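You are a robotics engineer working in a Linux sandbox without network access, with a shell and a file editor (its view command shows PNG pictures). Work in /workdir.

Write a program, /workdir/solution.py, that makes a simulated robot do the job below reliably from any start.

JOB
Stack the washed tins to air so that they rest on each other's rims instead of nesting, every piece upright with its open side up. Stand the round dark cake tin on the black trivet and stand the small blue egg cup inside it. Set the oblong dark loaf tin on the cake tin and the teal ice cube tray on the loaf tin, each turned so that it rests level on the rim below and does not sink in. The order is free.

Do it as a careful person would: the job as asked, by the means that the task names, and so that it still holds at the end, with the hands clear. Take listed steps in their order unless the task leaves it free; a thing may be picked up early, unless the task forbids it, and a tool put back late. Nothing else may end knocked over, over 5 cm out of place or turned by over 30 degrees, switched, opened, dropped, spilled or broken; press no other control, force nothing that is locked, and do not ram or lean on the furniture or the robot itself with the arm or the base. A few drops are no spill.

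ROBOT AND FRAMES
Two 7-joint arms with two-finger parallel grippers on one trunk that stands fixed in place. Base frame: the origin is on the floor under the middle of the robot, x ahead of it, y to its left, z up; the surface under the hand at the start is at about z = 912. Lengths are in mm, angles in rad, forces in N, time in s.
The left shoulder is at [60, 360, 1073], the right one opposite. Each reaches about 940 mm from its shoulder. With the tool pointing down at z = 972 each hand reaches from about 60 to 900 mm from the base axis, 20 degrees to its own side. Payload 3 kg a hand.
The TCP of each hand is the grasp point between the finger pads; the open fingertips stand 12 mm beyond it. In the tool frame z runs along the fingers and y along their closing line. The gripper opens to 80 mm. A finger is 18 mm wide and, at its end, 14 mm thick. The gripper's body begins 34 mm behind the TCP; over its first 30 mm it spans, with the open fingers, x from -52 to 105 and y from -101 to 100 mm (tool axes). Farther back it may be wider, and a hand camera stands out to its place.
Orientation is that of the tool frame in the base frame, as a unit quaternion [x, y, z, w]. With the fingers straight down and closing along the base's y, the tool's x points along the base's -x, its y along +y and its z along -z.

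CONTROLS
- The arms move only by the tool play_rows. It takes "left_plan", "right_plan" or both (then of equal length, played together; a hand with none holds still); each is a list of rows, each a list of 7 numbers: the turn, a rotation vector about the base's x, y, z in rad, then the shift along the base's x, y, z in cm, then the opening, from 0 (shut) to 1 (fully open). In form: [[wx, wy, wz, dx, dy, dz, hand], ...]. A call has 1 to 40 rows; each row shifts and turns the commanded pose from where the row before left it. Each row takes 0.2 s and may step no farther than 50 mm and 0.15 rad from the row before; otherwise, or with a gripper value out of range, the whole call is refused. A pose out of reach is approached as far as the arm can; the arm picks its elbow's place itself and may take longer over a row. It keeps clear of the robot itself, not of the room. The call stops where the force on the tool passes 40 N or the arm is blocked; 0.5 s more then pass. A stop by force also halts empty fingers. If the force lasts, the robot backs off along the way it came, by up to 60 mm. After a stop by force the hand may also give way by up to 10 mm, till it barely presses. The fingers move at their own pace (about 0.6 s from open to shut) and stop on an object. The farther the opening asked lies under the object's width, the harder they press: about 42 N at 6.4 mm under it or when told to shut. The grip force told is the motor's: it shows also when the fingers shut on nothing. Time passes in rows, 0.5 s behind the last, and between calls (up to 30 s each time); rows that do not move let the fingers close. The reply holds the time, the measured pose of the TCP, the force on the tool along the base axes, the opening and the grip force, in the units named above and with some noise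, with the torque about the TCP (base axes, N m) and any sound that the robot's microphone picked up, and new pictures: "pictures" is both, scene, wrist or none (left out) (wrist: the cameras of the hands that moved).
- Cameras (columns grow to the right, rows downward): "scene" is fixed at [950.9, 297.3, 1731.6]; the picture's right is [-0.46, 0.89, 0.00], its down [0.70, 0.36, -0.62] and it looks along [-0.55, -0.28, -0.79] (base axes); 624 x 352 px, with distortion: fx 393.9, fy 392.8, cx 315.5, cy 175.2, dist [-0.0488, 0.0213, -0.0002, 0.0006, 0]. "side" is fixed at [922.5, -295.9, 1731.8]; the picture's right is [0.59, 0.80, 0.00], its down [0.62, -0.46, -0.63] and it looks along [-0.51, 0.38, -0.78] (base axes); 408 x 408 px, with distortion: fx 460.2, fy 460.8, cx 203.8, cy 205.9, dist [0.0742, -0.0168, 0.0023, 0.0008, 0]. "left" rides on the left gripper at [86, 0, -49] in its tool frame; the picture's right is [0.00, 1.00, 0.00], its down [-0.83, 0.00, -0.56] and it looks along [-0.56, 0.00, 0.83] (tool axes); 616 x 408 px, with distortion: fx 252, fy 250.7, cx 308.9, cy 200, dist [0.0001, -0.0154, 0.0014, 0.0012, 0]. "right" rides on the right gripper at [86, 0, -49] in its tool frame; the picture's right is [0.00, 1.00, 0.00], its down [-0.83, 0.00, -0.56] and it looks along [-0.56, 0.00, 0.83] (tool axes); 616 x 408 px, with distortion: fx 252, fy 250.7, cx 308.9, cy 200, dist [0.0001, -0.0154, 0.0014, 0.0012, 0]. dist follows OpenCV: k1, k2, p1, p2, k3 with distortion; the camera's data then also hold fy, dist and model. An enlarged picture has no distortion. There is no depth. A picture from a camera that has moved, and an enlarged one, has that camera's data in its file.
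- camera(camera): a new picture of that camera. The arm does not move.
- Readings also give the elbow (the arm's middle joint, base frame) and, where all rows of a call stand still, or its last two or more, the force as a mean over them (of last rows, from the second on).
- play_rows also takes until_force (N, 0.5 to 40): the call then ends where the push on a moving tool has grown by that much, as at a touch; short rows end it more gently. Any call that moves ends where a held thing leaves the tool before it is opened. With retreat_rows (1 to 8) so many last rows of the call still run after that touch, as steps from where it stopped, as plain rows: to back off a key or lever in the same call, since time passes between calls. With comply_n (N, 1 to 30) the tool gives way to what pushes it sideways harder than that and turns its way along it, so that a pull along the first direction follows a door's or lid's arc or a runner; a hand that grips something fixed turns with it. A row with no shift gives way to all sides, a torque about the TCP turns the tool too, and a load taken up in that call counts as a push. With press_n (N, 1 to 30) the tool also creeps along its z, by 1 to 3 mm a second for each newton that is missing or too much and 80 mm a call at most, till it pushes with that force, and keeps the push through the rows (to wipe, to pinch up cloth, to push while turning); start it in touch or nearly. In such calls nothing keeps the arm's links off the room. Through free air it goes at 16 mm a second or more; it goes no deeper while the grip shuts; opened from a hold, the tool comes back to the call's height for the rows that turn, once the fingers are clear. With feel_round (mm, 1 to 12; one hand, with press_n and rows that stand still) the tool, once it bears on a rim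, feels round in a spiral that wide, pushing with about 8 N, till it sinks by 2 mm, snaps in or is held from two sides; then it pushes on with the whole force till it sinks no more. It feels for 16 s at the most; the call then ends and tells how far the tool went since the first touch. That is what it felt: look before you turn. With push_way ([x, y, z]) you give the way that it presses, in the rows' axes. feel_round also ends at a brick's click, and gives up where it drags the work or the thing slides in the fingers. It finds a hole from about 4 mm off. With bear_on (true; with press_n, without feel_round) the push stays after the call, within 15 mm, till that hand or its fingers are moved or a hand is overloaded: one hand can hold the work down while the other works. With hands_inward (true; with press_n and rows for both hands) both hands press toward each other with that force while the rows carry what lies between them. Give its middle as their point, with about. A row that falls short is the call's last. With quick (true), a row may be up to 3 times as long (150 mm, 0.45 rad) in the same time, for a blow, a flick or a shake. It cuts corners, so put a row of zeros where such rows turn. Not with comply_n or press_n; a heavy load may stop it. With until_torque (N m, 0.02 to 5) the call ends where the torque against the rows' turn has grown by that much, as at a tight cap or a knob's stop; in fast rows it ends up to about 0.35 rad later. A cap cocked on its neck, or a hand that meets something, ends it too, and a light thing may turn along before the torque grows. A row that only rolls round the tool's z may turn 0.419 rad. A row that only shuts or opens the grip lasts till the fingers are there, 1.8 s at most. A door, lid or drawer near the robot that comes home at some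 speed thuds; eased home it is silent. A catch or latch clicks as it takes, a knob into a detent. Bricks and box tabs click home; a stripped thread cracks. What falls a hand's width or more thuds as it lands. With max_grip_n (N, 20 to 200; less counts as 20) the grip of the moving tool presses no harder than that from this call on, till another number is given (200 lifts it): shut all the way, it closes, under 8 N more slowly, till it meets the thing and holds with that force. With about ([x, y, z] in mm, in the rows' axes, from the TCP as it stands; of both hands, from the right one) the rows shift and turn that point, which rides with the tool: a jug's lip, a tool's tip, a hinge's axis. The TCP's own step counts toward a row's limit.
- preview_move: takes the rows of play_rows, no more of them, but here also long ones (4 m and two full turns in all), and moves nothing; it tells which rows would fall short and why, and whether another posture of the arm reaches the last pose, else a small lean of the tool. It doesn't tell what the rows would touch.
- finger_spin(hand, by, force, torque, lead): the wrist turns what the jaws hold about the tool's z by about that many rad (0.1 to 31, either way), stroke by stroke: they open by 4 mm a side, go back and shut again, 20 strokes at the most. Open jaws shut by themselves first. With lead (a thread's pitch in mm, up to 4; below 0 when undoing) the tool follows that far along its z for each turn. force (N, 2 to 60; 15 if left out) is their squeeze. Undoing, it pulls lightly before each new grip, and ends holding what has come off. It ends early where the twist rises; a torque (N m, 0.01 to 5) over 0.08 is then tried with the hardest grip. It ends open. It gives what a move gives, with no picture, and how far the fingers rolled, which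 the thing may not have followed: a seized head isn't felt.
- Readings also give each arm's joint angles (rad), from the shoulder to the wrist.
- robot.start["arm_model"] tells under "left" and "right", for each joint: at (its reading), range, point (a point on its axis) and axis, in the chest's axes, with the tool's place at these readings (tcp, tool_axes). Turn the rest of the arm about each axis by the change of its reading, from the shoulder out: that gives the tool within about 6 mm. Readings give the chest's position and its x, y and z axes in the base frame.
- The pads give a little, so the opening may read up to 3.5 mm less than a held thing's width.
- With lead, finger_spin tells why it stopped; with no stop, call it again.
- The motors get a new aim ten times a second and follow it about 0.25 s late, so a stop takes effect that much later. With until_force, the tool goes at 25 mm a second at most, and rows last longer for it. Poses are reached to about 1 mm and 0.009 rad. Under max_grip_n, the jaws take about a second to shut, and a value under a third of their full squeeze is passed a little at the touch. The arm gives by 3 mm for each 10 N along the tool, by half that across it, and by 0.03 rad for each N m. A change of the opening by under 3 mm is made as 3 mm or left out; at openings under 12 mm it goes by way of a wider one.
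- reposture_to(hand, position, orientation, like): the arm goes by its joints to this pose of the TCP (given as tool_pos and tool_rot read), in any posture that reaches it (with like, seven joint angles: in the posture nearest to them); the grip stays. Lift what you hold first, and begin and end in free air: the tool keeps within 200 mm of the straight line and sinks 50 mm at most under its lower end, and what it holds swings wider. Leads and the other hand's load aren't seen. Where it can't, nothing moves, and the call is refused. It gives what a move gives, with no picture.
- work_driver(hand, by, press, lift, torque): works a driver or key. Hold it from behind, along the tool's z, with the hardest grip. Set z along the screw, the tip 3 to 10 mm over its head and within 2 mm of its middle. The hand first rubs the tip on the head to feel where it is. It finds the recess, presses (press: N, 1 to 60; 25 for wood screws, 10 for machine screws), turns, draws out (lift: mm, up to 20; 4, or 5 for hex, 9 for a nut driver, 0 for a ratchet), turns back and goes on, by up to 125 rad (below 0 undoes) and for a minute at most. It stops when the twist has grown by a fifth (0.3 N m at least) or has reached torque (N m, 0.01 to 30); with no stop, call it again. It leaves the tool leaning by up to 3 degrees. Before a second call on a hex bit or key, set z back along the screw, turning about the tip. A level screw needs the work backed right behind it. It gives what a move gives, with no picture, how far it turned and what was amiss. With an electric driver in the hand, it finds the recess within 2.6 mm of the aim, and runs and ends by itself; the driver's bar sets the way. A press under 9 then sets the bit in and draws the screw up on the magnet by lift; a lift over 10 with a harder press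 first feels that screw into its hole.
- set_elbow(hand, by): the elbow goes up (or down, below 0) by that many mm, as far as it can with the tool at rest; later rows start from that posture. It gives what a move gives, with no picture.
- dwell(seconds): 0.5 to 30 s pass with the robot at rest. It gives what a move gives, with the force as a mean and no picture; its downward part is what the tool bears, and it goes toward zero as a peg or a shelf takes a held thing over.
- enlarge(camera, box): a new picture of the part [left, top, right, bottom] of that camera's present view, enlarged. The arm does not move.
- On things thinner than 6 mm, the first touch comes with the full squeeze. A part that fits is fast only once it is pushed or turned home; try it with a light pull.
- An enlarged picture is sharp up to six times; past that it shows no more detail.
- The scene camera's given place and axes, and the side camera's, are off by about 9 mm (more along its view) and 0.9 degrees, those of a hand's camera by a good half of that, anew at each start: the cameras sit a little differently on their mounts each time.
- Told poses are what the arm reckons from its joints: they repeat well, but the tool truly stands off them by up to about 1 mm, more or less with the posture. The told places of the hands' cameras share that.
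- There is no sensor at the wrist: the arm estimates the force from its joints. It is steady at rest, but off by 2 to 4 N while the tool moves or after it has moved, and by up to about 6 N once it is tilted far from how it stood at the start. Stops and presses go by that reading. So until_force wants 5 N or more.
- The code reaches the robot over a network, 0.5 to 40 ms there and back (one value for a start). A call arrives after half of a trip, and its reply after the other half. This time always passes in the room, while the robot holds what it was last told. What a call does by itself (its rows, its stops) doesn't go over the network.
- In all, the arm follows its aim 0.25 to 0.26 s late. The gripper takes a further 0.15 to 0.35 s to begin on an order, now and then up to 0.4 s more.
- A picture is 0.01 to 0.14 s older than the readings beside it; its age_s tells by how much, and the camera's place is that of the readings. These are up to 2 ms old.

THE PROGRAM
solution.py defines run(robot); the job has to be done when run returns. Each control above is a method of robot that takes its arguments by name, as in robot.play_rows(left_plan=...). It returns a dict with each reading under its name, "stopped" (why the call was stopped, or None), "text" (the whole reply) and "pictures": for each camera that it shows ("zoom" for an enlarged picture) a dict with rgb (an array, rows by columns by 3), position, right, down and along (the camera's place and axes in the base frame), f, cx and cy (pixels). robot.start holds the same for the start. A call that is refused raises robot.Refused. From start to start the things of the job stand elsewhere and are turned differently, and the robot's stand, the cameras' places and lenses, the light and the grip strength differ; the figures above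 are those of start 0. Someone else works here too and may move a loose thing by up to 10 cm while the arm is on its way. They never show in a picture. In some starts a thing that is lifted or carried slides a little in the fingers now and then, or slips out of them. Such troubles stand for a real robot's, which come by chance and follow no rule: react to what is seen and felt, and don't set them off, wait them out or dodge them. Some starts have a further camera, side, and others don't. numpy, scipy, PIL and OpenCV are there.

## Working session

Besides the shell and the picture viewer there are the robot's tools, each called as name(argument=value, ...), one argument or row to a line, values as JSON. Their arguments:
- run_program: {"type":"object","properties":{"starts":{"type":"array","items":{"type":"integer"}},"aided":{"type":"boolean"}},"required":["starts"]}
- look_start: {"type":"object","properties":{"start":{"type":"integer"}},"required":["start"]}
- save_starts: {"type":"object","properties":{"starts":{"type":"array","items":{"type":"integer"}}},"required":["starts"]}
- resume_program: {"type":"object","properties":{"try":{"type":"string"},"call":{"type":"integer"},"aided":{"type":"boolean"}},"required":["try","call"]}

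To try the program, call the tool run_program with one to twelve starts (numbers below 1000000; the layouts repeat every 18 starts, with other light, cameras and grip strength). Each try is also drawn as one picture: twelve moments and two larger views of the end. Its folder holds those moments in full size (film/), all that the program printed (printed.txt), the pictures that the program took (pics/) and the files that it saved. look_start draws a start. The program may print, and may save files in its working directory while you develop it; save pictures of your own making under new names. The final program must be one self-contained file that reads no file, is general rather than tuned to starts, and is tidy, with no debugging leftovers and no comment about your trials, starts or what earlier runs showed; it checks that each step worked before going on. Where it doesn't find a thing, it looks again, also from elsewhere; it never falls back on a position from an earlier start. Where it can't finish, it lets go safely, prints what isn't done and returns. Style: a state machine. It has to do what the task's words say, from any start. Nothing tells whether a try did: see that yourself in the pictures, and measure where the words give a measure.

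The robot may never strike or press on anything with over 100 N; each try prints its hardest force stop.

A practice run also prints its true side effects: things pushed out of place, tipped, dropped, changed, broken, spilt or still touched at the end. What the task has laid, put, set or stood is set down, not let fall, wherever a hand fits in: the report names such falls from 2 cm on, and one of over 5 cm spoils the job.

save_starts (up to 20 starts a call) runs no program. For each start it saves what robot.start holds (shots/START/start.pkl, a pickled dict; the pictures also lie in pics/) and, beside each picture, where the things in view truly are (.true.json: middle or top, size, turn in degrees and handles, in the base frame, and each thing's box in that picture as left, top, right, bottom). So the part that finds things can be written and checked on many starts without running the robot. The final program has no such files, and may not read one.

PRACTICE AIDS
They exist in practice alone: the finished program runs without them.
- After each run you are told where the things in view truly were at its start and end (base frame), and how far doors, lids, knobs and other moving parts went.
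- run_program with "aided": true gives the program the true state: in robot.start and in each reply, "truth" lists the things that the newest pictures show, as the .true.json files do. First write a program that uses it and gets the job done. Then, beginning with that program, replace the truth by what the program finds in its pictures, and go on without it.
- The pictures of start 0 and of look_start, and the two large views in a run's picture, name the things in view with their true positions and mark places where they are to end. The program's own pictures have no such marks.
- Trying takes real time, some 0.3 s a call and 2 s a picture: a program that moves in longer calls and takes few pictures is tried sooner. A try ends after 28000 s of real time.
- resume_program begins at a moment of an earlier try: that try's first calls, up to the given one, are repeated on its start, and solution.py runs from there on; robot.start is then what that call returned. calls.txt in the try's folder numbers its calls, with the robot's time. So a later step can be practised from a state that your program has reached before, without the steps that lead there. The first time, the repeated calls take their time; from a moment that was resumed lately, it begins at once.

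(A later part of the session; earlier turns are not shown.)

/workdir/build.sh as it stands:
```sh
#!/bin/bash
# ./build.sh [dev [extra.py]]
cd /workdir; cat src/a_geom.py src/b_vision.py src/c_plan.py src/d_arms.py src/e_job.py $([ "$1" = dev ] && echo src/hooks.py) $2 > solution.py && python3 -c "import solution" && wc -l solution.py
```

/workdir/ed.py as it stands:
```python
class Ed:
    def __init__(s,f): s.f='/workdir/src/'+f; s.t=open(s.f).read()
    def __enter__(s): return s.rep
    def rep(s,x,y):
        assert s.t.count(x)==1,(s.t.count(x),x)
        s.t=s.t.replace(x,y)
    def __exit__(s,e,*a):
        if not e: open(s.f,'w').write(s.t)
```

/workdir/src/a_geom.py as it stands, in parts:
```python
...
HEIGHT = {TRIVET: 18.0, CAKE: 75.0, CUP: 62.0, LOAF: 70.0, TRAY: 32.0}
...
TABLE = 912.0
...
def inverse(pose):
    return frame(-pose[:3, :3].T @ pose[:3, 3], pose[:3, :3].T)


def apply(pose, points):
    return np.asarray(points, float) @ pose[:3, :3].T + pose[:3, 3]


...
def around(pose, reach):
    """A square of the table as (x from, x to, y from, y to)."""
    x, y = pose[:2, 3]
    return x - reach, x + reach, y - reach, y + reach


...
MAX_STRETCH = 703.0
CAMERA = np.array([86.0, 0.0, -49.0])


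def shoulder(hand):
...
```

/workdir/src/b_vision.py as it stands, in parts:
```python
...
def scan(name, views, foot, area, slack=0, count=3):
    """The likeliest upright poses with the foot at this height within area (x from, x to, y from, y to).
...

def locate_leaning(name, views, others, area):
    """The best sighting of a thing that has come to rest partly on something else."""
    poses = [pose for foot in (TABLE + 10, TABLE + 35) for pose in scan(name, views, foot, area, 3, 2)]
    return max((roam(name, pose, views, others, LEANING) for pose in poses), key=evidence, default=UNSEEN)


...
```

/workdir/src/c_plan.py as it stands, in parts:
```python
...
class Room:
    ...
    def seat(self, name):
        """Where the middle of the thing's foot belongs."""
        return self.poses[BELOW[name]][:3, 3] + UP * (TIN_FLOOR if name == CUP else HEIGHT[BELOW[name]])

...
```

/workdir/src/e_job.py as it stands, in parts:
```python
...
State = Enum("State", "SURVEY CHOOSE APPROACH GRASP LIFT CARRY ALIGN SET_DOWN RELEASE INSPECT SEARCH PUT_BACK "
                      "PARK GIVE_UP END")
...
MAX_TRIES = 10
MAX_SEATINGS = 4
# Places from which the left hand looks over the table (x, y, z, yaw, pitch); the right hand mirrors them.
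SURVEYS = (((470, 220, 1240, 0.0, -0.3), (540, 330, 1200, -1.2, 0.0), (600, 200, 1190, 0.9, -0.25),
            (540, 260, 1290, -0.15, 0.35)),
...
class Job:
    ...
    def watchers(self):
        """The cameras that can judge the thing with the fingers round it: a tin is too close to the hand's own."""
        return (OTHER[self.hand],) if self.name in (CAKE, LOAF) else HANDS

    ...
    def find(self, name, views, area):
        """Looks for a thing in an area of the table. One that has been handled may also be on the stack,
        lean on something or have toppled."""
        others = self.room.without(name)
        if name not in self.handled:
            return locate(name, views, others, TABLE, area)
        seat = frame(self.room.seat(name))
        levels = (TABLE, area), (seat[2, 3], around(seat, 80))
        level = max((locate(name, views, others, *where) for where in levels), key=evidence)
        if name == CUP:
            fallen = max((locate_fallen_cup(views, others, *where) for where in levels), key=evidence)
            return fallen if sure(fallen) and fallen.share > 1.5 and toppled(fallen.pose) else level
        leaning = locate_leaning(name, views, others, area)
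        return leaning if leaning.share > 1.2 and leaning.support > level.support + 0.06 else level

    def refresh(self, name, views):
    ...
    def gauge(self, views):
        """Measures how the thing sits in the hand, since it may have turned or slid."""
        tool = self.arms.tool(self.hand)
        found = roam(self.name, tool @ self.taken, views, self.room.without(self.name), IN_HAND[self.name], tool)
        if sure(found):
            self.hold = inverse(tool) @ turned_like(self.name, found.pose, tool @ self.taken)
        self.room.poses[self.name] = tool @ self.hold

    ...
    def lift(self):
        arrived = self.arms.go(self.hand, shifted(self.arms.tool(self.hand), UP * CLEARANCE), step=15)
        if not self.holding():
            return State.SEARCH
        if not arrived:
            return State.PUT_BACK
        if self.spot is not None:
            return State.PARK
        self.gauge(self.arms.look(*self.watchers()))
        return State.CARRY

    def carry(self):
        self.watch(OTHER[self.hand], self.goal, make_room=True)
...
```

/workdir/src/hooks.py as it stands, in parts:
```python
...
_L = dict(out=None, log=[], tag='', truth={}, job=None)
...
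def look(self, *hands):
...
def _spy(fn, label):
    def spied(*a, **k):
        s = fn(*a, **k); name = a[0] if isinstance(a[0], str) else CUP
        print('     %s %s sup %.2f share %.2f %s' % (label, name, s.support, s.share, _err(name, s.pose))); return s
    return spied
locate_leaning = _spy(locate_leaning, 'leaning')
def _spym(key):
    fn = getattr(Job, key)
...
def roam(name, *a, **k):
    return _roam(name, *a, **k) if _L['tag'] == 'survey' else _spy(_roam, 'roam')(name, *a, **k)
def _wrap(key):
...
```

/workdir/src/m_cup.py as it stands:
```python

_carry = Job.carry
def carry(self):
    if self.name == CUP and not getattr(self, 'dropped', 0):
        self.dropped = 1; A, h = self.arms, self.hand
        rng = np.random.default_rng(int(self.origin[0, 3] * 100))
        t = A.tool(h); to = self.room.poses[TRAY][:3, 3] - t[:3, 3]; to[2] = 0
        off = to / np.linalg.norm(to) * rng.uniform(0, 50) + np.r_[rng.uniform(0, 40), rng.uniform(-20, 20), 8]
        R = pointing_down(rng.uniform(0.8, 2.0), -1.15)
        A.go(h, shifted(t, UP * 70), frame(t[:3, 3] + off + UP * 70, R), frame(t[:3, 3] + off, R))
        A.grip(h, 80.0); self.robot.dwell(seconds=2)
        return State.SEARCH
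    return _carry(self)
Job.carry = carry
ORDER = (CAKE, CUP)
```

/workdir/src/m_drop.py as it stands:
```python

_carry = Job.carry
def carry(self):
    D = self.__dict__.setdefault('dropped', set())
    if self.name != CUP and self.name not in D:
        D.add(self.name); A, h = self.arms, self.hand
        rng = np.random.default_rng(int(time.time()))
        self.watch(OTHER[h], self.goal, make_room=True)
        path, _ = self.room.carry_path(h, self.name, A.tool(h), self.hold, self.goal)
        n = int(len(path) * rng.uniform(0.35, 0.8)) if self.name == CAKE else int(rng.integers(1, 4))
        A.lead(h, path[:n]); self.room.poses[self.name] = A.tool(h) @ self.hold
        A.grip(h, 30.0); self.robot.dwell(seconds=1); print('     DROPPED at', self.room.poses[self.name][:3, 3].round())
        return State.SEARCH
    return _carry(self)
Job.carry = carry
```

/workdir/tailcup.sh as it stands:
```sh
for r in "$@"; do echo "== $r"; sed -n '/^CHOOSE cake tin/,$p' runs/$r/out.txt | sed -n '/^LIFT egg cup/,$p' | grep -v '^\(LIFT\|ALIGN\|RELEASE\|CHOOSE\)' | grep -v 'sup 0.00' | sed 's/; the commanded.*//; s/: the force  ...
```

```bash
cd /workdir; for r in runs/011*; do echo == $r; grep -A6 DROPPED $r/out.txt | grep 'MOVED\|leaning\|find' | sed 's/(in work.*//; s/\.0\b//g' | cut -c1-130; done; python3 digest.py 011 6 0.55 | grep -v 'MOVED\|slipped\|leaning' | cut -c1-170
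```

```text
== runs/011_start23
     !! MOVED cake tin [523, 1, 986] -> [633, 3, 965] yaw -4 6 tilt 10 
     !! MOVED loaf tin [601, 218, 960] -> [606, 182, 947] yaw 0 -4 tilt 0 
     !! MOVED ice cube tray [534, -201, 966] -> [533, -201, 928] yaw 12 13 tilt 0 
== runs/011_start27
     !! MOVED cake tin [519, 34, 986] -> [666, 14, 967] yaw -173 -162 tilt 0 
     !! MOVED loaf tin [643, 229, 986] -> [630, 229, 947] yaw 2 2 tilt 0 
     !! MOVED ice cube tray [579, -189, 966] -> [579, -189, 928] yaw 0 0 tilt 0 
== runs/011_start28
     !! MOVED cake tin [533, 100, 985] -> [595, 107, 961] yaw 2 4 tilt 7 
     !! MOVED loaf tin [631, 315, 984] -> [638, 357, 947] yaw 170 171 tilt 0 
     !! MOVED ice cube tray [573, -173, 966] -> [574, -173, 928] yaw -84 -85 tilt 0 
== runs/011_start30
     !! MOVED cake tin [487, 53, 985] -> [562, 49, 962] yaw 5 13 tilt 8 
     !! MOVED loaf tin [567, 253, 984] -> [556, 332, 949] yaw -171 -170 tilt 3 
     !! MOVED ice cube tray [530, -140, 966] -> [530, -140, 928] yaw 0 0 tilt 0 
== runs/011_start33
     !! MOVED cake tin [526, 50, 985] -> [621, 51, 963] yaw -2 -3 tilt 9 
     !! MOVED loaf tin [601, 271, 985] -> [604, 204, 947] yaw 0 9 tilt 0 
     !! MOVED ice cube tray [580, -140, 966] -> [580, -140, 928] yaw 0 0 tilt 0 
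== 011_start23
   LIFT cake tin #10 | w 7.2 slide [9.3, -1.0, 28.9] [-4.8, 0.8, 0.2]
   CARRY cake tin #11 | move {'left': [-85.3, 6.2, 24.7]} SHORT stopped in row 7 (left hand): the held thing left the tool (force)
                         | sight cake tin sup 0.53 share 1.21 err [-5.0, 5.6, 11.0] yaw 0.0 tilt 0.0/0
   SEARCH cake tin #15 | roam cake tin sup 0.50 share 1.67 err [-14.0, -14.4, 32.1] yaw 0.0 tilt 23.2/0
                       | roam cake tin sup 0.52 share 1.81 err [-10.0, -11.0, 22.5] yaw 0.0 tilt 17.1/0
   LIFT loaf tin #37 | w 6.7 slide [-1.4, 0.5, 12.7] [-12.1, -0.8, 0.9]
                       | roam loaf tin sup 0.48 share 1.78 err [-41.5, 220.6, 36.4] yaw 88.6 tilt 1.3/0
                       | roam loaf tin sup 0.48 share 1.78 err [-41.6, 220.6, 36.5] yaw 88.6 tilt 1.3/0
   LIFT ice cube tray #51 | move {'right': [0.0, -0.1, -0.1]} ok  ['heard: thud']
                            | roam ice cube tray sup 0.74 share 1.69 err [33.4, 7.6, 1.0] yaw 0.1 tilt 0.3/0
== 011_start27
                       | roam loaf tin sup 0.53 share 2.00 err [-23.8, 180.1, 3.4] yaw 84.5 tilt 12.5/0
                       | roam loaf tin sup 0.54 share 2.00 err [-43.8, 155.1, 36.8] yaw 84.1 tilt 0.6/0
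                       | roam loaf tin sup 0.58 share 2.00 err [-33.2, 176.2, 32.6] yaw 83.8 tilt 21.1/0
   LIFT loaf tin #36 | w 4.5 slide [-1.6, -0.7, 10.7] [5.3, 0.4, -0.2]
   ALIGN loaf tin #38 | w 3.6 slide [-1.6, -0.4, 10.5] [2.5, 0.1, -0.5]
   LIFT ice cube tray #45 | move {'right': [0.5, 0.4, 0.1]} ok  ['heard: thud']
                            | roam ice cube tray sup 0.69 share 1.81 err [35.0, 1.3, 1.1] yaw -0.0 tilt 1.0/0
== 011_start28
                       | roam loaf tin sup 0.56 share 1.98 err [-30.9, 143.7, 37.1] yaw -86.1 tilt 1.1/0
                       | roam loaf tin sup 0.52 share 2.00 err [-39.5, 68.0, 45.5] yaw -87.0 tilt 5.0/0
   LIFT ice cube tray #42 | move {'left': [0.0, 0.0, 0.0]} ok  ['heard: thud']
                            | roam ice cube tray sup 0.63 share 2.00 err [-14.7, 13.9, 24.1] yaw 1.8 tilt 7.0/0
== 011_start30
   ALIGN egg cup #24 | roam egg cup sup 0.54 share 1.08 err [1.0, -1.5, 0.7] yaw 0.0 tilt 0.4/0
                       | roam loaf tin sup 0.52 share 1.95 err [-1.2, 118.2, 35.6] yaw 75.4 tilt 1.2/3
                       | roam loaf tin sup 0.50 share 2.00 err [-3.6, 91.6, 36.2] yaw 75.3 tilt 1.3/3
== 011_start33
                       | roam loaf tin sup 0.63 share 1.66 err [-5.3, 248.8, 36.2] yaw 76.7 tilt 2.1/0
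                       | roam loaf tin sup 0.62 share 1.74 err [-7.1, 222.6, 35.8] yaw 76.9 tilt 1.7/0
                            | roam ice cube tray sup 0.72 share 2.00 err [36.7, -0.1, -0.7] yaw -0.1 tilt 0.5/0
                            | roam ice cube tray sup 0.63 share 2.00 err [-1.5, 3.3, 6.4] yaw -1.7 tilt 4.3/0
```

```bash
cd /workdir && sed -n '/#6 /,/#18 /p' runs/011_start23/out.txt | grep -v '     roam .* share [12]' | cut -c1-170; grep -h 'leaning\|find' runs/011*/out.txt | grep -v 'cup' | paste - - | awk '{$1=$1};1' | sed 's/\.0\b//g; s/ice cube //g' | cut -c1-200
```

```text
SEARCH cake tin #6 t 66.5
The cake tin slipped out of the fingers.
     !! MOVED cake tin [523.0, 1.0, 986.0] -> [633.0, 3.0, 965.0] yaw -4.0 6.0 tilt 10 (in work: cake tin)
     leaning cake tin sup 0.76 share 1.99 err [-0.2, -0.5, 0.5] yaw 0.0 tilt 9.8/10
     find cake tin sup 0.76 share 1.99 err [-0.2, -0.5, 0.5] yaw 0.0 tilt 9.8/10
CHOOSE cake tin #7 t 72.4
     cake tin left cost 0.5 g [ 0. 96. 52.] gc 0.0 at [630.  99. 979.] to [739.  96. 983.] twist 1.24 1.16 stretch 517 651
APPROACH cake tin #8 t 72.4
     sight cake tin sup 0.79 share 1.31 err [-0.5, 1.6, -0.4] yaw 0.0 tilt 9.8/10
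GRASP cake tin #9 t 85.5
     sight cake tin sup 0.80 share 0.80 err [-1.9, -1.8, 0.6] yaw 0.0 tilt 9.8/10
     w 3.8 slide [1.1, -0.3, 0.3] [0.0, 0.1, 0.2] F [-0.5, -1.5, 1.9]
LIFT cake tin #10 t 90.3
     roam cake tin sup 0.82 share 0.84 err [-0.4, 0.1, -0.5] yaw 0.0 tilt 9.8/10
     w 7.2 slide [9.3, -1.0, 28.9] [-4.8, 0.8, 0.2] F [-3.4, -2.3, -3.3]
CARRY cake tin #11 t 91.7
     move {'left': [-85.3, 6.2, 24.7]} SHORT stopped in row 7 (left hand): the held thing left the tool; the commanded pose is now the measured o 
     w 0.0 slide [9.3, -1.0, 28.9] [-4.8, 0.8, 0.2] F [-1.4, -0.1, -1.5]
SEARCH cake tin #12 t 95.3
The cake tin slipped out of the fingers.
     !! MOVED cake tin [630.0, 3.0, 967.0] -> [601.0, 46.0, 961.0] yaw 0.0 -4.0 tilt 7 (in work: cake tin)
     leaning cake tin sup 0.75 share 1.96 err [1.2, 0.2, -1.1] yaw 0.0 tilt 7.6/7
     find cake tin sup 0.75 share 1.96 err [1.2, 0.2, -1.1] yaw 0.0 tilt 7.6/7
CHOOSE cake tin #13 t 99.2
     cake tin right cost 1.0 g [ -0. -96.  52.] gc 0.0 at [600. -50. 977.] to [715. -94. 983.] twist -1.34 -1.43 stretch 525 629
APPROACH cake tin #14 t 99.2
     !! MOVED cake tin [601.0, 46.0, 961.0] -> [538.0, 11.0, 949.0] yaw -4.0 -8.0 tilt 0 (in work: cake tin)
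     sight cake tin sup 0.53 share 1.21 err [-5.0, 5.6, 11.0] yaw 0.0 tilt 0.0/0
SEARCH cake tin #15 t 115.7
     leaning cake tin sup 0.71 share 1.96 err [-0.6, -0.6, 1.3] yaw 0.0 tilt 0.3/0
     find cake tin sup 0.70 share 1.95 err [-0.4, -0.8, 1.0] yaw 0.0 tilt 0.0/0
CHOOSE cake tin #16 t 120.6
     cake tin left cost 0.6 g [-48.  84.  52.] gc 0.0 at [490.  94. 964.] to [692.  84. 983.] twist -1.29 -1.43 stretch 429 613
APPROACH cake tin #17 t 120.6
     sight cake tin sup 0.67 share 1.29 err [-0.4, -2.7, 1.0] yaw 0.0 tilt 0.0/0
GRASP cake tin #18 t 137.4
leaning cake tin sup 0.76 share 1.99 err [-0.2, -0.5, 0.5] yaw 0 tilt 9.8/10 find cake tin sup 0.76 share 1.99 err [-0.2, -0.5, 0.5] yaw 0 tilt 9.8/10
leaning cake tin sup 0.75 share 1.96 err [1.2, 0.2, -1.1] yaw 0 tilt 7.6/7 find cake tin sup 0.75 share 1.96 err [1.2, 0.2, -1.1] yaw 0 tilt 7.6/7
leaning cake tin sup 0.71 share 1.96 err [-0.6, -0.6, 1.3] yaw 0 tilt 0.3/0 find cake tin sup 0.70 share 1.95 err [-0.4, -0.8, 1] yaw 0 tilt 0/0
leaning loaf tin sup 0.85 share 2.00 err [-1.1, -1.2, 1.4] yaw -0.4 tilt 0.2/0 find loaf tin sup 0.85 share 2.00 err [-0.9, -1, 0.9] yaw -0.4 tilt 0/0
leaning tray sup 0.84 share 1.82 err [-1.2, -0.5, 1.1] yaw 0.1 tilt 0.2/0 find tray sup 0.84 share 1.82 err [-1.2, -0.6, 0.5] yaw 0.1 tilt 0/0
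leaning cake tin sup 0.75 share 1.99 err [-0.2, 0, 0.5] yaw 0 tilt 0.2/0 find cake tin sup 0.74 share 1.99 err [-0.1, 0.2, 0.4] yaw 0 tilt 0/0
find loaf tin sup 0.78 share 2.00 err [-1.3, 0.1, 0.1] yaw -0.4 tilt 0/0 leaning loaf tin sup 0.83 share 2.00 err [-0.2, -0.3, 0.6] yaw -0.5 tilt 1/0
find loaf tin sup 0.83 share 2.00 err [-0.1, -0.7, -0] yaw -0.5 tilt 0/0 leaning tray sup 0.78 share 1.92 err [-0.1, 1.3, 1.3] yaw 0 tilt 0.6/0
find tray sup 0.80 share 1.92 err [0, 1.3, 0.4] yaw 0 tilt 0/0 leaning cake tin sup 0.79 share 1.99 err [-0.8, 0.3, -0.6] yaw 0 tilt 7.4/7
find cake tin sup 0.79 share 1.99 err [-0.8, 0.3, -0.6] yaw 0 tilt 7.4/7 leaning loaf tin sup 0.75 share 2.00 err [0.2, 1, 0.5] yaw -0.8 tilt 1.6/0
find loaf tin sup 0.75 share 2.00 err [0.1, 0.4, 0.1] yaw -0.7 tilt 0/0 leaning tray sup 0.85 share 2.00 err [0.4, -1.1, 0.7] yaw 0.2 tilt 0.2/0
find tray sup 0.85 share 2.00 err [0.6, -1, 0.4] yaw 0.3 tilt 0/0 leaning cake tin sup 0.70 share 1.99 err [0.7, -0.2, -0.5] yaw 0 tilt 8.8/8
find cake tin sup 0.70 share 1.99 err [0.7, -0.2, -0.5] yaw 0 tilt 8.8/8 leaning loaf tin sup 0.75 share 1.97 err [0.1, 0.8, 0] yaw -0 tilt 4.5/3
find loaf tin sup 0.75 share 1.97 err [0.1, 0.8, 0] yaw -0 tilt 4.5/3 leaning tray sup 0.88 share 2.00 err [1.2, 0.5, -1.6] yaw 0.1 tilt 0.3/0
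find tray sup 0.86 share 2.00 err [1, 0.5, -1] yaw 0.1 tilt 0/0 leaning cake tin sup 0.72 share 1.99 err [0.3, 0.4, 0.9] yaw 0 tilt 9.7/9
find cake tin sup 0.72 share 1.99 err [0.3, 0.4, 0.9] yaw 0 tilt 9.7/9 leaning loaf tin sup 0.80 share 1.90 err [0.3, 0.1, 0] yaw -0.2 tilt 0.3/0
find loaf tin sup 0.80 share 1.89 err [0.4, 0.1, 0] yaw -0.3 tilt 0/0 leaning tray sup 0.84 share 2.00 err [1.5, -0, -0.5] yaw -0.1 tilt 0.6/0
find tray sup 0.82 share 2.00 err [1.1, -0.1, -0.3] yaw -0.1 tilt 0/0
```

```bash
cd /workdir && python3 - <<'E'
from ed import Ed
with Ed('b_vision.py') as rep:
    rep('''def locate_leaning(name, views, others, area):
    """The best sighting of a thing that has come to rest partly on something else."""
    poses = [pose for foot in (TABLE + 10, TABLE + 35) for pose in scan(name, views, foot, area, 3, 2)]
''','''def locate_leaning(name, views, others, foot, area):
    """The best sighting of a thing that has come to rest aslant, with its foot near this height."""
    poses = scan(name, views, foot, area, 3, 2)
''')
with Ed('e_job.py') as rep:
    rep('''        leaning = locate_leaning(name, views, others, area)
        return leaning if leaning.share > 1.2 and leaning.support > level.support + 0.06 else level
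''','''        slants = (TABLE + 10, area), (TABLE + 35, area), (seat[2, 3] - 12, around(seat, 80))
        leaning = max((locate_leaning(name, views, others, *where) for where in slants), key=evidence)
        return leaning if leaning.share > 1.2 and leaning.support > max(level.support + 0.06, 0.65) else level
''')
    rep('''        self.gauge(self.arms.look(*self.watchers()))
        return State.CARRY
''','''        self.gauge(self.arms.look(*self.watchers()))
        depth = HEIGHT[self.name] - apply(inverse(self.hold), FINGERTIP)[2]
        return State.CARRY if depth > LEAST_DEPTH else State.PUT_BACK
''')
    rep('''MAX_SEATINGS = 4
''','''MAX_SEATINGS = 4
LEAST_DEPTH = 12.0  # a thing that has slid till the fingertips are nearer to its rim is taken anew
''')
with Ed('a_geom.py') as rep:
    rep('''CAMERA = np.array([86.0, 0.0, -49.0])
''','''CAMERA = np.array([86.0, 0.0, -49.0])
FINGERTIP = np.array([0.0, 0.0, 12.0])
''')
with Ed('hooks.py') as rep:
    rep("locate_leaning = _spy(locate_leaning, 'leaning')\n","")
    rep("if _L['tag'] == 'survey' else","if _L['tag'] in ('survey', 'search') else")
E
./build.sh dev
```

```text
1495 solution.py
```

run_program(
  starts=[34,35,36,37,38,39,40,41,42,43,44,45],
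  aided=true,
)

```text
start 34: the program ran to its end; ended at 235 s after 120 calls; force stops 0; side effects: none; picture: runs/012_start34/film.png
truly, at the start (base frame, mm): cake tin middle [530.0, 100.0, 949.0], turned 0.0 degrees; trivet middle [740.0, 100.0, 921.0], turned -90.0 degrees; egg cup middle [521.0, -314.0, 943.0], turned 161.0 degrees; loaf tin middle [622.0, 305.0, 947.0], turned 7.0 degrees; ice cube tray middle [551.0, -159.0, 928.0], turned -159.0 degrees; saucepan lid middle [953.0, -66.0, 1027.0], turned -130.0 degrees; saucepan middle [900.0, -130.0, 961.0], turned -130.0 degrees; flask cup middle [1050.0, -270.0, 1144.0], turned -90.0 degrees; vacuum flask middle [1050.0, -270.0, 1038.0], turned -90.0 degrees
truly, at the end (base frame, mm): cake tin middle [738.0, 97.0, 967.0], turned 15.0 degrees; trivet middle [740.0, 100.0, 921.0], turned -90.0 degrees; egg cup middle [726.0, 89.0, 965.0], turned -168.0 degrees; loaf tin middle [738.0, 95.0, 1040.0], turned 22.0 degrees; ice cube tray middle [737.0, 96.0, 1091.0], turned -68.0 degrees
truly, parts that move: dishwasher program dial turns from 0 (shut) to 240 (open) degrees: 0 at the start, 0 to 0 on the way, 0 at the end; dial turns from 0 (shut) to 355 (open) degrees: 0 at the start, 0 to 0 on the way, 0 at the end; top left unit drawer slides from 0 (shut) to 600 (open) mm: 0 at the start, 0 to 0 on the way, 0 at the end; second left unit drawer slides from 0 (shut) to 600 (open) mm: 0 at the start, 0 to 0 on the way, 0 at the end

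start 35: the program ran to its end; ended at 203 s after 110 calls; force stops 0; side effects: none; picture: runs/012_start35/film.png
truly, at the start (base frame, mm): cake tin middle [480.0, 50.0, 949.0], turned 0.0 degrees; trivet middle [690.0, 50.0, 921.0], turned -90.0 degrees; egg cup middle [582.0, -241.0, 943.0], turned -76.0 degrees; loaf tin middle [533.0, 253.0, 947.0], turned -2.0 degrees; ice cube tray middle [425.0, -259.0, 928.0], turned -86.0 degrees; saucepan lid middle [903.0, -116.0, 1027.0], turned -130.0 degrees; saucepan middle [850.0, -180.0, 961.0], turned -130.0 degrees; flask cup middle [1000.0, -319.0, 1144.0], turned -90.0 degrees; colander middle [890.0, 380.0, 974.0], turned -80.0 degrees; tea towel middle [568.0, 550.0, 915.0], its own corners [[443.0, 392.0, 913.0], [448.0, 393.0, 915.0], [447.0, 400.0, 916.0], [447.0, 405.0, 918.0]], 26% lying open; vacuum flask middle [1000.0, -319.0, 1038.0], turned -90.0 degrees; measuring jug middle [940.0, 80.0, 984.0], turned -60.0 degrees
truly, at the end (base frame, mm): cake tin middle [687.0, 48.0, 967.0], turned 17.0 degrees; trivet middle [690.0, 50.0, 921.0], turned -90.0 degrees; egg cup middle [675.0, 39.0, 965.0], turned -46.0 degrees; loaf tin middle [687.0, 45.0, 1040.0], turned -16.0 degrees; ice cube tray middle [688.0, 44.0, 1091.0], turned -107.0 degrees
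truly, parts that move: dial turns from 0 (shut) to 355 (open) degrees: 0 at the start, 0 to 0 on the way, 0 at the end

start 36: the program ran to its end; ended at 218 s after 119 calls; force stops 0; side effects: none; picture: runs/012_start36/film.png
truly, at the start (base frame, mm): cake tin middle [455.0, 100.0, 949.0], turned -91.0 degrees; trivet middle [690.0, 100.0, 921.0], turned -90.0 degrees; egg cup middle [514.0, -315.0, 943.0], turned -93.0 degrees; loaf tin middle [550.0, 320.0, 947.0], turned 0.0 degrees; ice cube tray middle [513.0, -97.0, 928.0], turned -178.0 degrees; saucepan lid middle [903.0, -66.0, 1027.0], turned -130.0 degrees; saucepan middle [850.0, -130.0, 961.0], turned -130.0 degrees; flask cup middle [1000.0, -270.0, 1144.0], turned -90.0 degrees
truly, at the end (base frame, mm): cake tin middle [689.0, 98.0, 967.0], turned -76.0 degrees; trivet middle [690.0, 100.0, 921.0], turned -90.0 degrees; egg cup middle [651.0, 73.0, 965.0], turned -63.0 degrees; loaf tin middle [688.0, 96.0, 1040.0], turned -15.0 degrees; ice cube tray middle [688.0, 98.0, 1091.0], turned -105.0 degrees
truly, parts that move: dishwasher program dial turns from 0 (shut) to 240 (open) degrees: 0 at the start, 0 to 0 on the way, 0 at the end; top left unit drawer slides from 0 (shut) to 600 (open) mm: 0 at the start, 0 to 0 on the way, 0 at the end; dial turns from 0 (shut) to 355 (open) degrees: 0 at the start, 0 to 0 on the way, 0 at the end; second left unit drawer slides from 0 (shut) to 600 (open) mm: 0 at the start, 0 to 0 on the way, 0 at the end

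start 37: the program ran to its end; ended at 421 s after 209 calls; force stops 0; side effects: none; picture: runs/012_start37/film.png
truly, at the start (base frame, mm): cake tin middle [530.0, 100.0, 949.0], turned 0.0 degrees; trivet middle [740.0, 100.0, 921.0], turned -90.0 degrees; egg cup middle [640.0, -204.0, 943.0], turned -161.0 degrees; loaf tin middle [590.0, 304.0, 947.0], turned -7.0 degrees; ice cube tray middle [580.0, -90.0, 928.0], turned 0.0 degrees; tea towel middle [618.0, 600.0, 915.0], its own corners [[493.0, 442.0, 913.0], [498.0, 443.0, 915.0], [497.0, 450.0, 916.0], [498.0, 454.0, 918.0]], 26% lying open; colander middle [940.0, 430.0, 974.0], turned -80.0 degrees; top left unit drawer middle [706.0, 520.0, 776.0], slid to 0.0 (shut 0.0, open 600.0)
truly, at the end (base frame, mm): cake tin middle [739.0, 98.0, 967.0], turned -5.0 degrees; trivet middle [740.0, 100.0, 921.0], turned -90.0 degrees; egg cup middle [702.0, 72.0, 965.0], turned 15.0 degrees; loaf tin middle [739.0, 96.0, 1040.0], turned 24.0 degrees; ice cube tray middle [739.0, 95.0, 1091.0], turned -66.0 degrees
truly, parts that move: top left unit drawer slides from 0 (shut) to 600 (open) mm: 0 at the start, 0 to 0 on the way, 0 at the end; dial turns from 0 (shut) to 355 (open) degrees: 0 at the start, 0 to 0 on the way, 0 at the end; dishwasher program dial turns from 0 (shut) to 240 (open) degrees: 0 at the start, 0 to 0 on the way, 0 at the end

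start 38: the program ran to its end; ended at 232 s after 120 calls; force stops 0; side effects: none; picture: runs/012_start38/film.png
truly, at the start (base frame, mm): cake tin middle [530.0, 0.0, 949.0], turned 0.0 degrees; trivet middle [740.0, 0.0, 921.0], turned -90.0 degrees; egg cup middle [573.0, -454.0, 943.0], turned -82.0 degrees; loaf tin middle [536.0, 233.0, 947.0], turned 14.0 degrees; ice cube tray middle [580.0, -190.0, 928.0], turned 0.0 degrees; tea towel middle [618.0, 500.0, 915.0], its own corners [[493.0, 342.0, 913.0], [498.0, 343.0, 915.0], [497.0, 350.0, 916.0], [497.0, 355.0, 918.0]], 26% lying open
truly, at the end (base frame, mm): cake tin middle [738.0, -3.0, 967.0], turned 12.0 degrees; trivet middle [740.0, 0.0, 921.0], turned -90.0 degrees; egg cup middle [713.0, -19.0, 965.0], turned -53.0 degrees; loaf tin middle [740.0, -2.0, 1040.0], turned 73.0 degrees; ice cube tray middle [740.0, 0.0, 1091.0], turned -16.0 degrees
truly, parts that move: top left unit drawer slides from 0 (shut) to 600 (open) mm: 0 at the start, 0 to 0 on the way, 0 at the end; dial turns from 0 (shut) to 355 (open) degrees: 0 at the start, 0 to 0 on the way, 0 at the end; second left unit drawer slides from 0 (shut) to 600 (open) mm: 0 at the start, 0 to 0 on the way, 0 at the end

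start 39: the program ran to its end; ended at 206 s after 110 calls; force stops 0; side effects: none; picture: runs/012_start39/film.png
truly, at the start (base frame, mm): cake tin middle [430.0, 50.0, 949.0], turned 0.0 degrees; trivet middle [640.0, 50.0, 921.0], turned -90.0 degrees; egg cup middle [360.0, -330.0, 943.0], turned -21.0 degrees; loaf tin middle [450.0, 264.0, 947.0], turned 176.0 degrees; ice cube tray middle [480.0, -140.0, 928.0], turned 0.0 degrees; colander middle [840.0, 380.0, 974.0], turned -80.0 degrees; saucepan lid middle [853.0, -116.0, 1027.0], turned -130.0 degrees; tea towel middle [518.0, 550.0, 915.0], its own corners [[393.0, 392.0, 913.0], [398.0, 393.0, 915.0], [397.0, 400.0, 916.0], [398.0, 405.0, 918.0]], 26% lying open; saucepan middle [800.0, -180.0, 961.0], turned -130.0 degrees; measuring jug middle [890.0, 80.0, 984.0], turned -60.0 degrees; dishwasher program dial middle [335.0, -95.0, 795.0], turned to 0.0 degrees (shut 0.0, open 240.0)
truly, at the end (base frame, mm): cake tin middle [639.0, 46.0, 967.0], turned 10.0 degrees; trivet middle [640.0, 50.0, 921.0], turned -90.0 degrees; egg cup middle [626.0, 38.0, 965.0], turned 43.0 degrees; loaf tin middle [638.0, 45.0, 1040.0], turned 161.0 degrees; ice cube tray middle [636.0, 45.0, 1091.0], turned 70.0 degrees
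truly, parts that move: dishwasher program dial turns from 0 (shut) to 240 (open) degrees: 0 at the start, 0 to 0 on the way, 0 at the end; top left unit drawer slides from 0 (shut) to 600 (open) mm: 0 at the start, 0 to 0 on the way, 0 at the end; dial turns from 0 (shut) to 355 (open) degrees: 0 at the start, 0 to 0 on the way, 0 at the end; second left unit drawer slides from 0 (shut) to 600 (open) mm: 0 at the start, 0 to 0 on the way, 0 at the end

start 40: the program ran to its end; ended at 220 s after 120 calls; force stops 0; side effects: none; picture: runs/012_start40/film.png
truly, at the start (base frame, mm): cake tin middle [530.0, 50.0, 949.0], turned 0.0 degrees; trivet middle [740.0, 50.0, 921.0], turned -90.0 degrees; egg cup middle [532.0, -247.0, 943.0], turned 3.0 degrees; loaf tin middle [528.0, 273.0, 947.0], turned -178.0 degrees; ice cube tray middle [580.0, -140.0, 928.0], turned 0.0 degrees; saucepan lid middle [953.0, -116.0, 1027.0], turned -130.0 degrees; saucepan middle [900.0, -180.0, 961.0], turned -130.0 degrees
truly, at the end (base frame, mm): cake tin middle [739.0, 48.0, 967.0], turned -2.0 degrees; trivet middle [740.0, 50.0, 921.0], turned -90.0 degrees; egg cup middle [700.0, 22.0, 965.0], turned 36.0 degrees; loaf tin middle [739.0, 45.0, 1040.0], turned -164.0 degrees; ice cube tray middle [739.0, 44.0, 1091.0], turned -73.0 degrees
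truly, parts that move: top left unit drawer slides from 0 (shut) to 600 (open) mm: 0 at the start, 0 to 0 on the way, 0 at the end; dial turns from 0 (shut) to 355 (open) degrees: 0 at the start, 0 to 0 on the way, 0 at the end; second left unit drawer slides from 0 (shut) to 600 (open) mm: 0 at the start, 0 to 0 on the way, 0 at the end

start 41: the program ran to its end; ended at 233 s after 120 calls; force stops 0; side effects: none; picture: runs/012_start41/film.png
truly, at the start (base frame, mm): cake tin middle [530.0, 0.0, 949.0], turned 0.0 degrees; trivet middle [740.0, 0.0, 921.0], turned -90.0 degrees; egg cup middle [780.0, -466.0, 943.0], turned 20.0 degrees; loaf tin middle [600.0, 220.0, 947.0], turned 0.0 degrees; ice cube tray middle [534.0, -200.0, 928.0], turned 12.0 degrees; tea towel middle [618.0, 500.0, 915.0], its own corners [[493.0, 342.0, 913.0], [498.0, 343.0, 915.0], [497.0, 350.0, 916.0], [497.0, 355.0, 918.0]], 26% lying open; saucepan lid middle [953.0, -166.0, 1027.0], turned -130.0 degrees; saucepan middle [900.0, -230.0, 961.0], turned -130.0 degrees
truly, at the end (base frame, mm): cake tin middle [739.0, -1.0, 967.0], turned 11.0 degrees; trivet middle [740.0, 0.0, 921.0], turned -90.0 degrees; egg cup middle [714.0, -18.0, 965.0], turned 20.0 degrees; loaf tin middle [737.0, -3.0, 1040.0], turned 45.0 degrees; ice cube tray middle [738.0, -3.0, 1091.0], turned 149.0 degrees
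truly, parts that move: top left unit drawer slides from 0 (shut) to 600 (open) mm: 0 at the start, 0 to 0 on the way, 0 at the end; dial turns from 0 (shut) to 355 (open) degrees: 0 at the start, 0 to 0 on the way, 0 at the end; second left unit drawer slides from 0 (shut) to 600 (open) mm: 0 at the start, 0 to 0 on the way, 0 at the end

start 42: the program ran to its end; ended at 263 s after 138 calls; force stops 0; side effects: none; picture: runs/012_start42/film.png
truly, at the start (base frame, mm): cake tin middle [530.0, 100.0, 949.0], turned 0.0 degrees; trivet middle [740.0, 100.0, 921.0], turned -90.0 degrees; egg cup middle [467.0, -329.0, 943.0], turned -71.0 degrees; loaf tin middle [631.0, 323.0, 947.0], turned 158.0 degrees; ice cube tray middle [580.0, -90.0, 928.0], turned 0.0 degrees; dishwasher program dial middle [435.0, -45.0, 795.0], turned to 0.0 degrees (shut 0.0, open 240.0); dishwasher power button middle [444.0, 15.0, 789.0], slid to -0.0 (shut 0.0, open 2.0); saucepan lid middle [953.0, -66.0, 1027.0], turned -130.0 degrees
truly, at the end (base frame, mm): cake tin middle [740.0, 99.0, 967.0], turned 4.0 degrees; trivet middle [740.0, 100.0, 921.0], turned -90.0 degrees; egg cup middle [699.0, 73.0, 965.0], turned -9.0 degrees; loaf tin middle [739.0, 98.0, 1040.0], turned -157.0 degrees; ice cube tray middle [739.0, 102.0, 1091.0], turned -66.0 degrees
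truly, parts that move: dishwasher program dial turns from 0 (shut) to 240 (open) degrees: 0 at the start, 0 to 0 on the way, 0 at the end; dishwasher power button slides from 0 (shut) to 2 (open) mm: -0 at the start, -0 to -0 on the way, -0 at the end; top left unit drawer slides from 0 (shut) to 600 (open) mm: 0 at the start, 0 to 0 on the way, 0 at the end; dial turns from 0 (shut) to 355 (open) degrees: 0 at the start, 0 to 0 on the way, 0 at the end; second left unit drawer slides from 0 (shut) to 600 (open) mm: 0 at the start, 0 to 0 on the way, 0 at the end

start 43: the program ran to its end; ended at 200 s after 110 calls; force stops 0; side effects: none; picture: runs/012_start43/film.png
truly, at the start (base frame, mm): cake tin middle [480.0, 100.0, 949.0], turned 0.0 degrees; trivet middle [690.0, 100.0, 921.0], turned -90.0 degrees; egg cup middle [576.0, -255.0, 943.0], turned 107.0 degrees; loaf tin middle [550.0, 320.0, 947.0], turned 0.0 degrees; ice cube tray middle [516.0, -99.0, 928.0], turned 3.0 degrees; saucepan lid middle [903.0, -66.0, 1027.0], turned -130.0 degrees; tea towel middle [568.0, 600.0, 915.0], its own corners [[443.0, 442.0, 913.0], [448.0, 443.0, 915.0], [447.0, 450.0, 916.0], [448.0, 454.0, 918.0]], 26% lying open; saucepan middle [850.0, -130.0, 961.0], turned -130.0 degrees; flask cup middle [1000.0, -270.0, 1144.0], turned -90.0 degrees
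truly, at the end (base frame, mm): cake tin middle [691.0, 98.0, 967.0], turned 1.0 degrees; trivet middle [690.0, 100.0, 921.0], turned -90.0 degrees; egg cup middle [651.0, 72.0, 965.0], turned 136.0 degrees; loaf tin middle [689.0, 96.0, 1040.0], turned -15.0 degrees; ice cube tray middle [689.0, 97.0, 1091.0], turned 76.0 degrees
truly, parts that move: top left unit drawer slides from 0 (shut) to 600 (open) mm: 0 at the start, 0 to 0 on the way, 0 at the end; dial turns from 0 (shut) to 355 (open) degrees: 0 at the start, 0 to 0 on the way, 0 at the end; second left unit drawer slides from 0 (shut) to 600 (open) mm: 0 at the start, 0 to 0 on the way, 0 at the end

start 44: the program ran to its end; ended at 220 s after 120 calls; force stops 0; side effects: none; picture: runs/012_start44/film.png
truly, at the start (base frame, mm): cake tin middle [530.0, 50.0, 949.0], turned 0.0 degrees; trivet middle [740.0, 50.0, 921.0], turned -90.0 degrees; egg cup middle [649.0, -415.0, 943.0], turned -70.0 degrees; loaf tin middle [600.0, 270.0, 947.0], turned 0.0 degrees; ice cube tray middle [532.0, -267.0, 928.0], turned -94.0 degrees; saucepan lid middle [953.0, -116.0, 1027.0], turned -130.0 degrees; saucepan middle [900.0, -180.0, 961.0], turned -130.0 degrees; tea towel middle [618.0, 550.0, 915.0], its own corners [[493.0, 392.0, 913.0], [498.0, 393.0, 915.0], [497.0, 400.0, 916.0], [497.0, 405.0, 918.0]], 26% lying open
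truly, at the end (base frame, mm): cake tin middle [737.0, 47.0, 967.0], turned 16.0 degrees; trivet middle [740.0, 50.0, 921.0], turned -90.0 degrees; egg cup middle [700.0, 23.0, 965.0], turned -41.0 degrees; loaf tin middle [737.0, 45.0, 1040.0], turned -106.0 degrees; ice cube tray middle [738.0, 45.0, 1091.0], turned -1.0 degrees
truly, parts that move: top left unit drawer slides from 0 (shut) to 600 (open) mm: 0 at the start, 0 to 0 on the way, 0 at the end; dial turns from 0 (shut) to 355 (open) degrees: 0 at the start, 0 to 0 on the way, 0 at the end

start 45: the program ran to its end; ended at 208 s after 110 calls; force stops 0; side effects: none; picture: runs/012_start45/film.png
truly, at the start (base frame, mm): cake tin middle [514.0, 28.0, 949.0], turned -178.0 degrees; trivet middle [740.0, 0.0, 921.0], turned -90.0 degrees; egg cup middle [557.0, -296.0, 943.0], turned -123.0 degrees; loaf tin middle [550.0, 223.0, 947.0], turned 2.0 degrees; ice cube tray middle [580.0, -190.0, 928.0], turned 0.0 degrees; tea towel middle [618.0, 500.0, 915.0], its own corners [[493.0, 342.0, 913.0], [498.0, 343.0, 915.0], [497.0, 350.0, 916.0], [498.0, 354.0, 918.0]], 26% lying open; colander middle [940.0, 330.0, 974.0], turned -80.0 degrees
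truly, at the end (base frame, mm): cake tin middle [736.0, -3.0, 967.0], turned -165.0 degrees; trivet middle [740.0, 0.0, 921.0], turned -90.0 degrees; egg cup middle [710.0, -20.0, 965.0], turned -124.0 degrees; loaf tin middle [736.0, -3.0, 1040.0], turned -58.0 degrees; ice cube tray middle [735.0, -2.0, 1091.0], turned 32.0 degrees
truly, parts that move: top left unit drawer slides from 0 (shut) to 600 (open) mm: 0 at the start, 0 to 0 on the way, 0 at the end; dial turns from 0 (shut) to 355 (open) degrees: 0 at the start, 0 to 0 on the way, 0 at the end; second left unit drawer slides from 0 (shut) to 600 (open) mm: 0 at the start, 0 to 0 on the way, 0 at the end
```

```bash
cd /workdir && ls && wc -l src/*.py solution.py && python3 digest.py 012 6 0.55 | head -150
```

```text
build.sh
cal.pkl
crop.py
dev.py
digest.py
dump.py
ed.py
meas.py
mont.py
pics
runs
shots
show.py
solution.py
src
src_v1
start0
t3.py
t4.py
t5.py
t6.py
t6b.py
t7.py
tailcup.sh
tc.py
tg.py
tin.py
tplan.py
tr.py
truecal.pkl
truecal.py
tsurvey.py
v
   254 src/a_geom.py
   501 src/b_vision.py
   218 src/c_plan.py
    76 src/d_arms.py
    33 src/e1.py
    72 src/e2.py
    66 src/e3.py
   368 src/e_job.py
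    58 src/explib.py
    78 src/hooks.py
    15 src/m_cup.py
    15 src/m_drop.py
     6 src/quiet.py
  1495 solution.py
  3255 total
== 012_start34
   APPROACH cake tin #3 | !! MOVED cake tin [530.0, 100.0, 949.0] -> [521.0, 22.0, 949.0] yaw 0.0 -3.0 tilt 0 (in work: cake tin)
== 012_start35
   ALIGN loaf tin #25 | sight cake tin sup 0.54 share 0.69 err [0.1, 0.6, 0.4] yaw 0.0 tilt 0.1/0
== 012_start36
   APPROACH cake tin #3 | !! MOVED cake tin [455.0, 100.0, 949.0] -> [481.0, 84.0, 949.0] yaw -91.0 -91.0 tilt 0 (in work: cake tin)
   ALIGN cake tin #10 | sight trivet sup 0.51 share 0.18 err [-1.9, -1.6, 1.1] yaw -0.2 tilt 0.2/0
== 012_start37
   ALIGN cake tin #7 | sight trivet sup 0.48 share 0.16 err [-2.8, -0.9, 1.3] yaw -0.2 tilt 0.1/0
   APPROACH egg cup #12 | !! MOVED egg cup [640.0, -204.0, 943.0] -> [720.0, -230.0, 943.0] yaw -161.0 -166.0 tilt 0 (in work: egg cup)
   PUT_BACK egg cup #19
   PARK egg cup #20 | move {'right': [0.6, 0.7, 11.0]} SHORT stopped in row 10 (right hand) (force)
   SEARCH egg cup #21 | !! MOVED egg cup [720.0, -231.0, 982.0] -> [723.0, -231.0, 943.0] yaw -166.0 -166.0 tilt 0 (in work: egg cup)
   PUT_BACK egg cup #27
   PARK egg cup #28 | move {'right': [0.4, 0.1, 11.0]} SHORT stopped in row 10 (right hand) (force)
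   SEARCH egg cup #29 | !! MOVED egg cup [722.0, -232.0, 981.0] -> [726.0, -231.0, 943.0] yaw -166.0 -166.0 tilt 0 (in work: egg cup)
   PUT_BACK egg cup #35
   PARK egg cup #36 | move {'right': [-0.0, 0.6, 11.9]} SHORT stopped in row 9 (right hand) (force)
   SEARCH egg cup #37 | !! MOVED egg cup [727.0, -230.0, 981.0] -> [729.0, -232.0, 943.0] yaw -166.0 -166.0 tilt 0 (in work: egg cup)
   PUT_BACK egg cup #43
   PARK egg cup #44 | move {'right': [0.9, -0.1, 10.8]} SHORT stopped in row 10 (right hand) (force)
   SEARCH egg cup #45 | !! MOVED egg cup [729.0, -231.0, 981.0] -> [733.0, -231.0, 943.0] yaw -165.0 -165.0 tilt 0 (in work: egg cup)
== 012_start38
   ALIGN cake tin #7 | sight trivet sup 0.52 share 0.17 err [-1.0, -2.6, -0.1] yaw -0.1 tilt 0.3/0
   APPROACH ice cube tray #30 | !! MOVED ice cube tray [580.0, -190.0, 928.0] -> [642.0, -208.0, 928.0] yaw 0.0 0.0 tilt 0 (in work: ice cube tray)
== 012_start39
   ALIGN cake tin #7 | sight trivet sup 0.49 share 0.17 err [0.0, -2.9, 0.2] yaw 0.0 tilt 0.3/0
== 012_start40
   ALIGN cake tin #7 | sight trivet sup 0.54 share 0.16 err [-0.9, -1.3, 0.4] yaw -0.1 tilt 0.2/0
   APPROACH egg cup #12 | !! MOVED egg cup [532.0, -247.0, 943.0] -> [618.0, -279.0, 943.0] yaw 3.0 5.0 tilt 0 (in work: egg cup)
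   APPROACH loaf tin #24 | sight loaf tin sup 0.76 share 1.58 err [-7.0, 0.4, -0.0] yaw -0.6 tilt 0.1/0
   GRASP loaf tin #25 | sight loaf tin sup 0.61 share 0.73 err [-7.4, -0.1, -0.2] yaw -0.6 tilt 0.1/0
   LIFT loaf tin #26 | roam loaf tin sup 0.70 share 0.74 err [-6.0, 4.9, 6.8] yaw -1.3 tilt 8.0/0
                     | w 2.9 slide [-1.3, -0.0, -13.5] [-7.8, -1.1, 1.0]
== 012_start41
   APPROACH loaf tin #21 | !! MOVED loaf tin [600.0, 220.0, 947.0] -> [645.0, 196.0, 947.0] yaw 0.0 -1.0 tilt 0 (in work: loaf tin)
== 012_start42
   ALIGN cake tin #7 | sight trivet sup 0.46 share 0.17 err [-2.9, -0.4, 0.5] yaw -0.2 tilt 0.1/0
   ALIGN loaf tin #25 | sight cake tin sup 0.52 share 0.56 err [-1.3, 0.6, 0.9] yaw 0.0 tilt 0.0/0
   SEARCH ice cube tray #33 | The ice cube tray slipped out of the fingers.
                            | move {'left': [0.4, -0.6, -48.7]} SHORT stopped in row 1 (left hand): the held thing left the tool (force)
                            | !! MOVED ice cube tray [580.0, -90.0, 928.0] -> [575.0, -90.0, 928.0] yaw 0.0 1.0 tilt 0 (in work: ice cube tray)
   LIFT ice cube tray #37 | move {'left': [-0.6, 0.2, 0.2]} ok stopped in row 3 (left hand): the held thing left the tool (force)
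   SEARCH ice cube tray #38 | The ice cube tray slipped out of the fingers.
                            | !! MOVED ice cube tray [575.0, -90.0, 928.0] -> [571.0, -89.0, 928.0] yaw 1.0 1.0 tilt 0 (in work: ice cube tray)
== 012_start43
   ALIGN cake tin #7 | sight trivet sup 0.43 share 0.17 err [-3.1, -2.6, 0.8] yaw -0.1 tilt 0.1/0
== 012_start44
   APPROACH cake tin #3 | !! MOVED cake tin [530.0, 50.0, 949.0] -> [512.0, 5.0, 949.0] yaw 0.0 -1.0 tilt 0 (in work: cake tin)
== 012_start45
   ALIGN cake tin #7 | sight trivet sup 0.54 share 0.24 err [-2.7, -2.9, 0.9] yaw -0.1 tilt 0.2/0
                     | w 3.4 slide [-0.5, 1.3, 15.5] [3.6, 0.4, -0.0]
```

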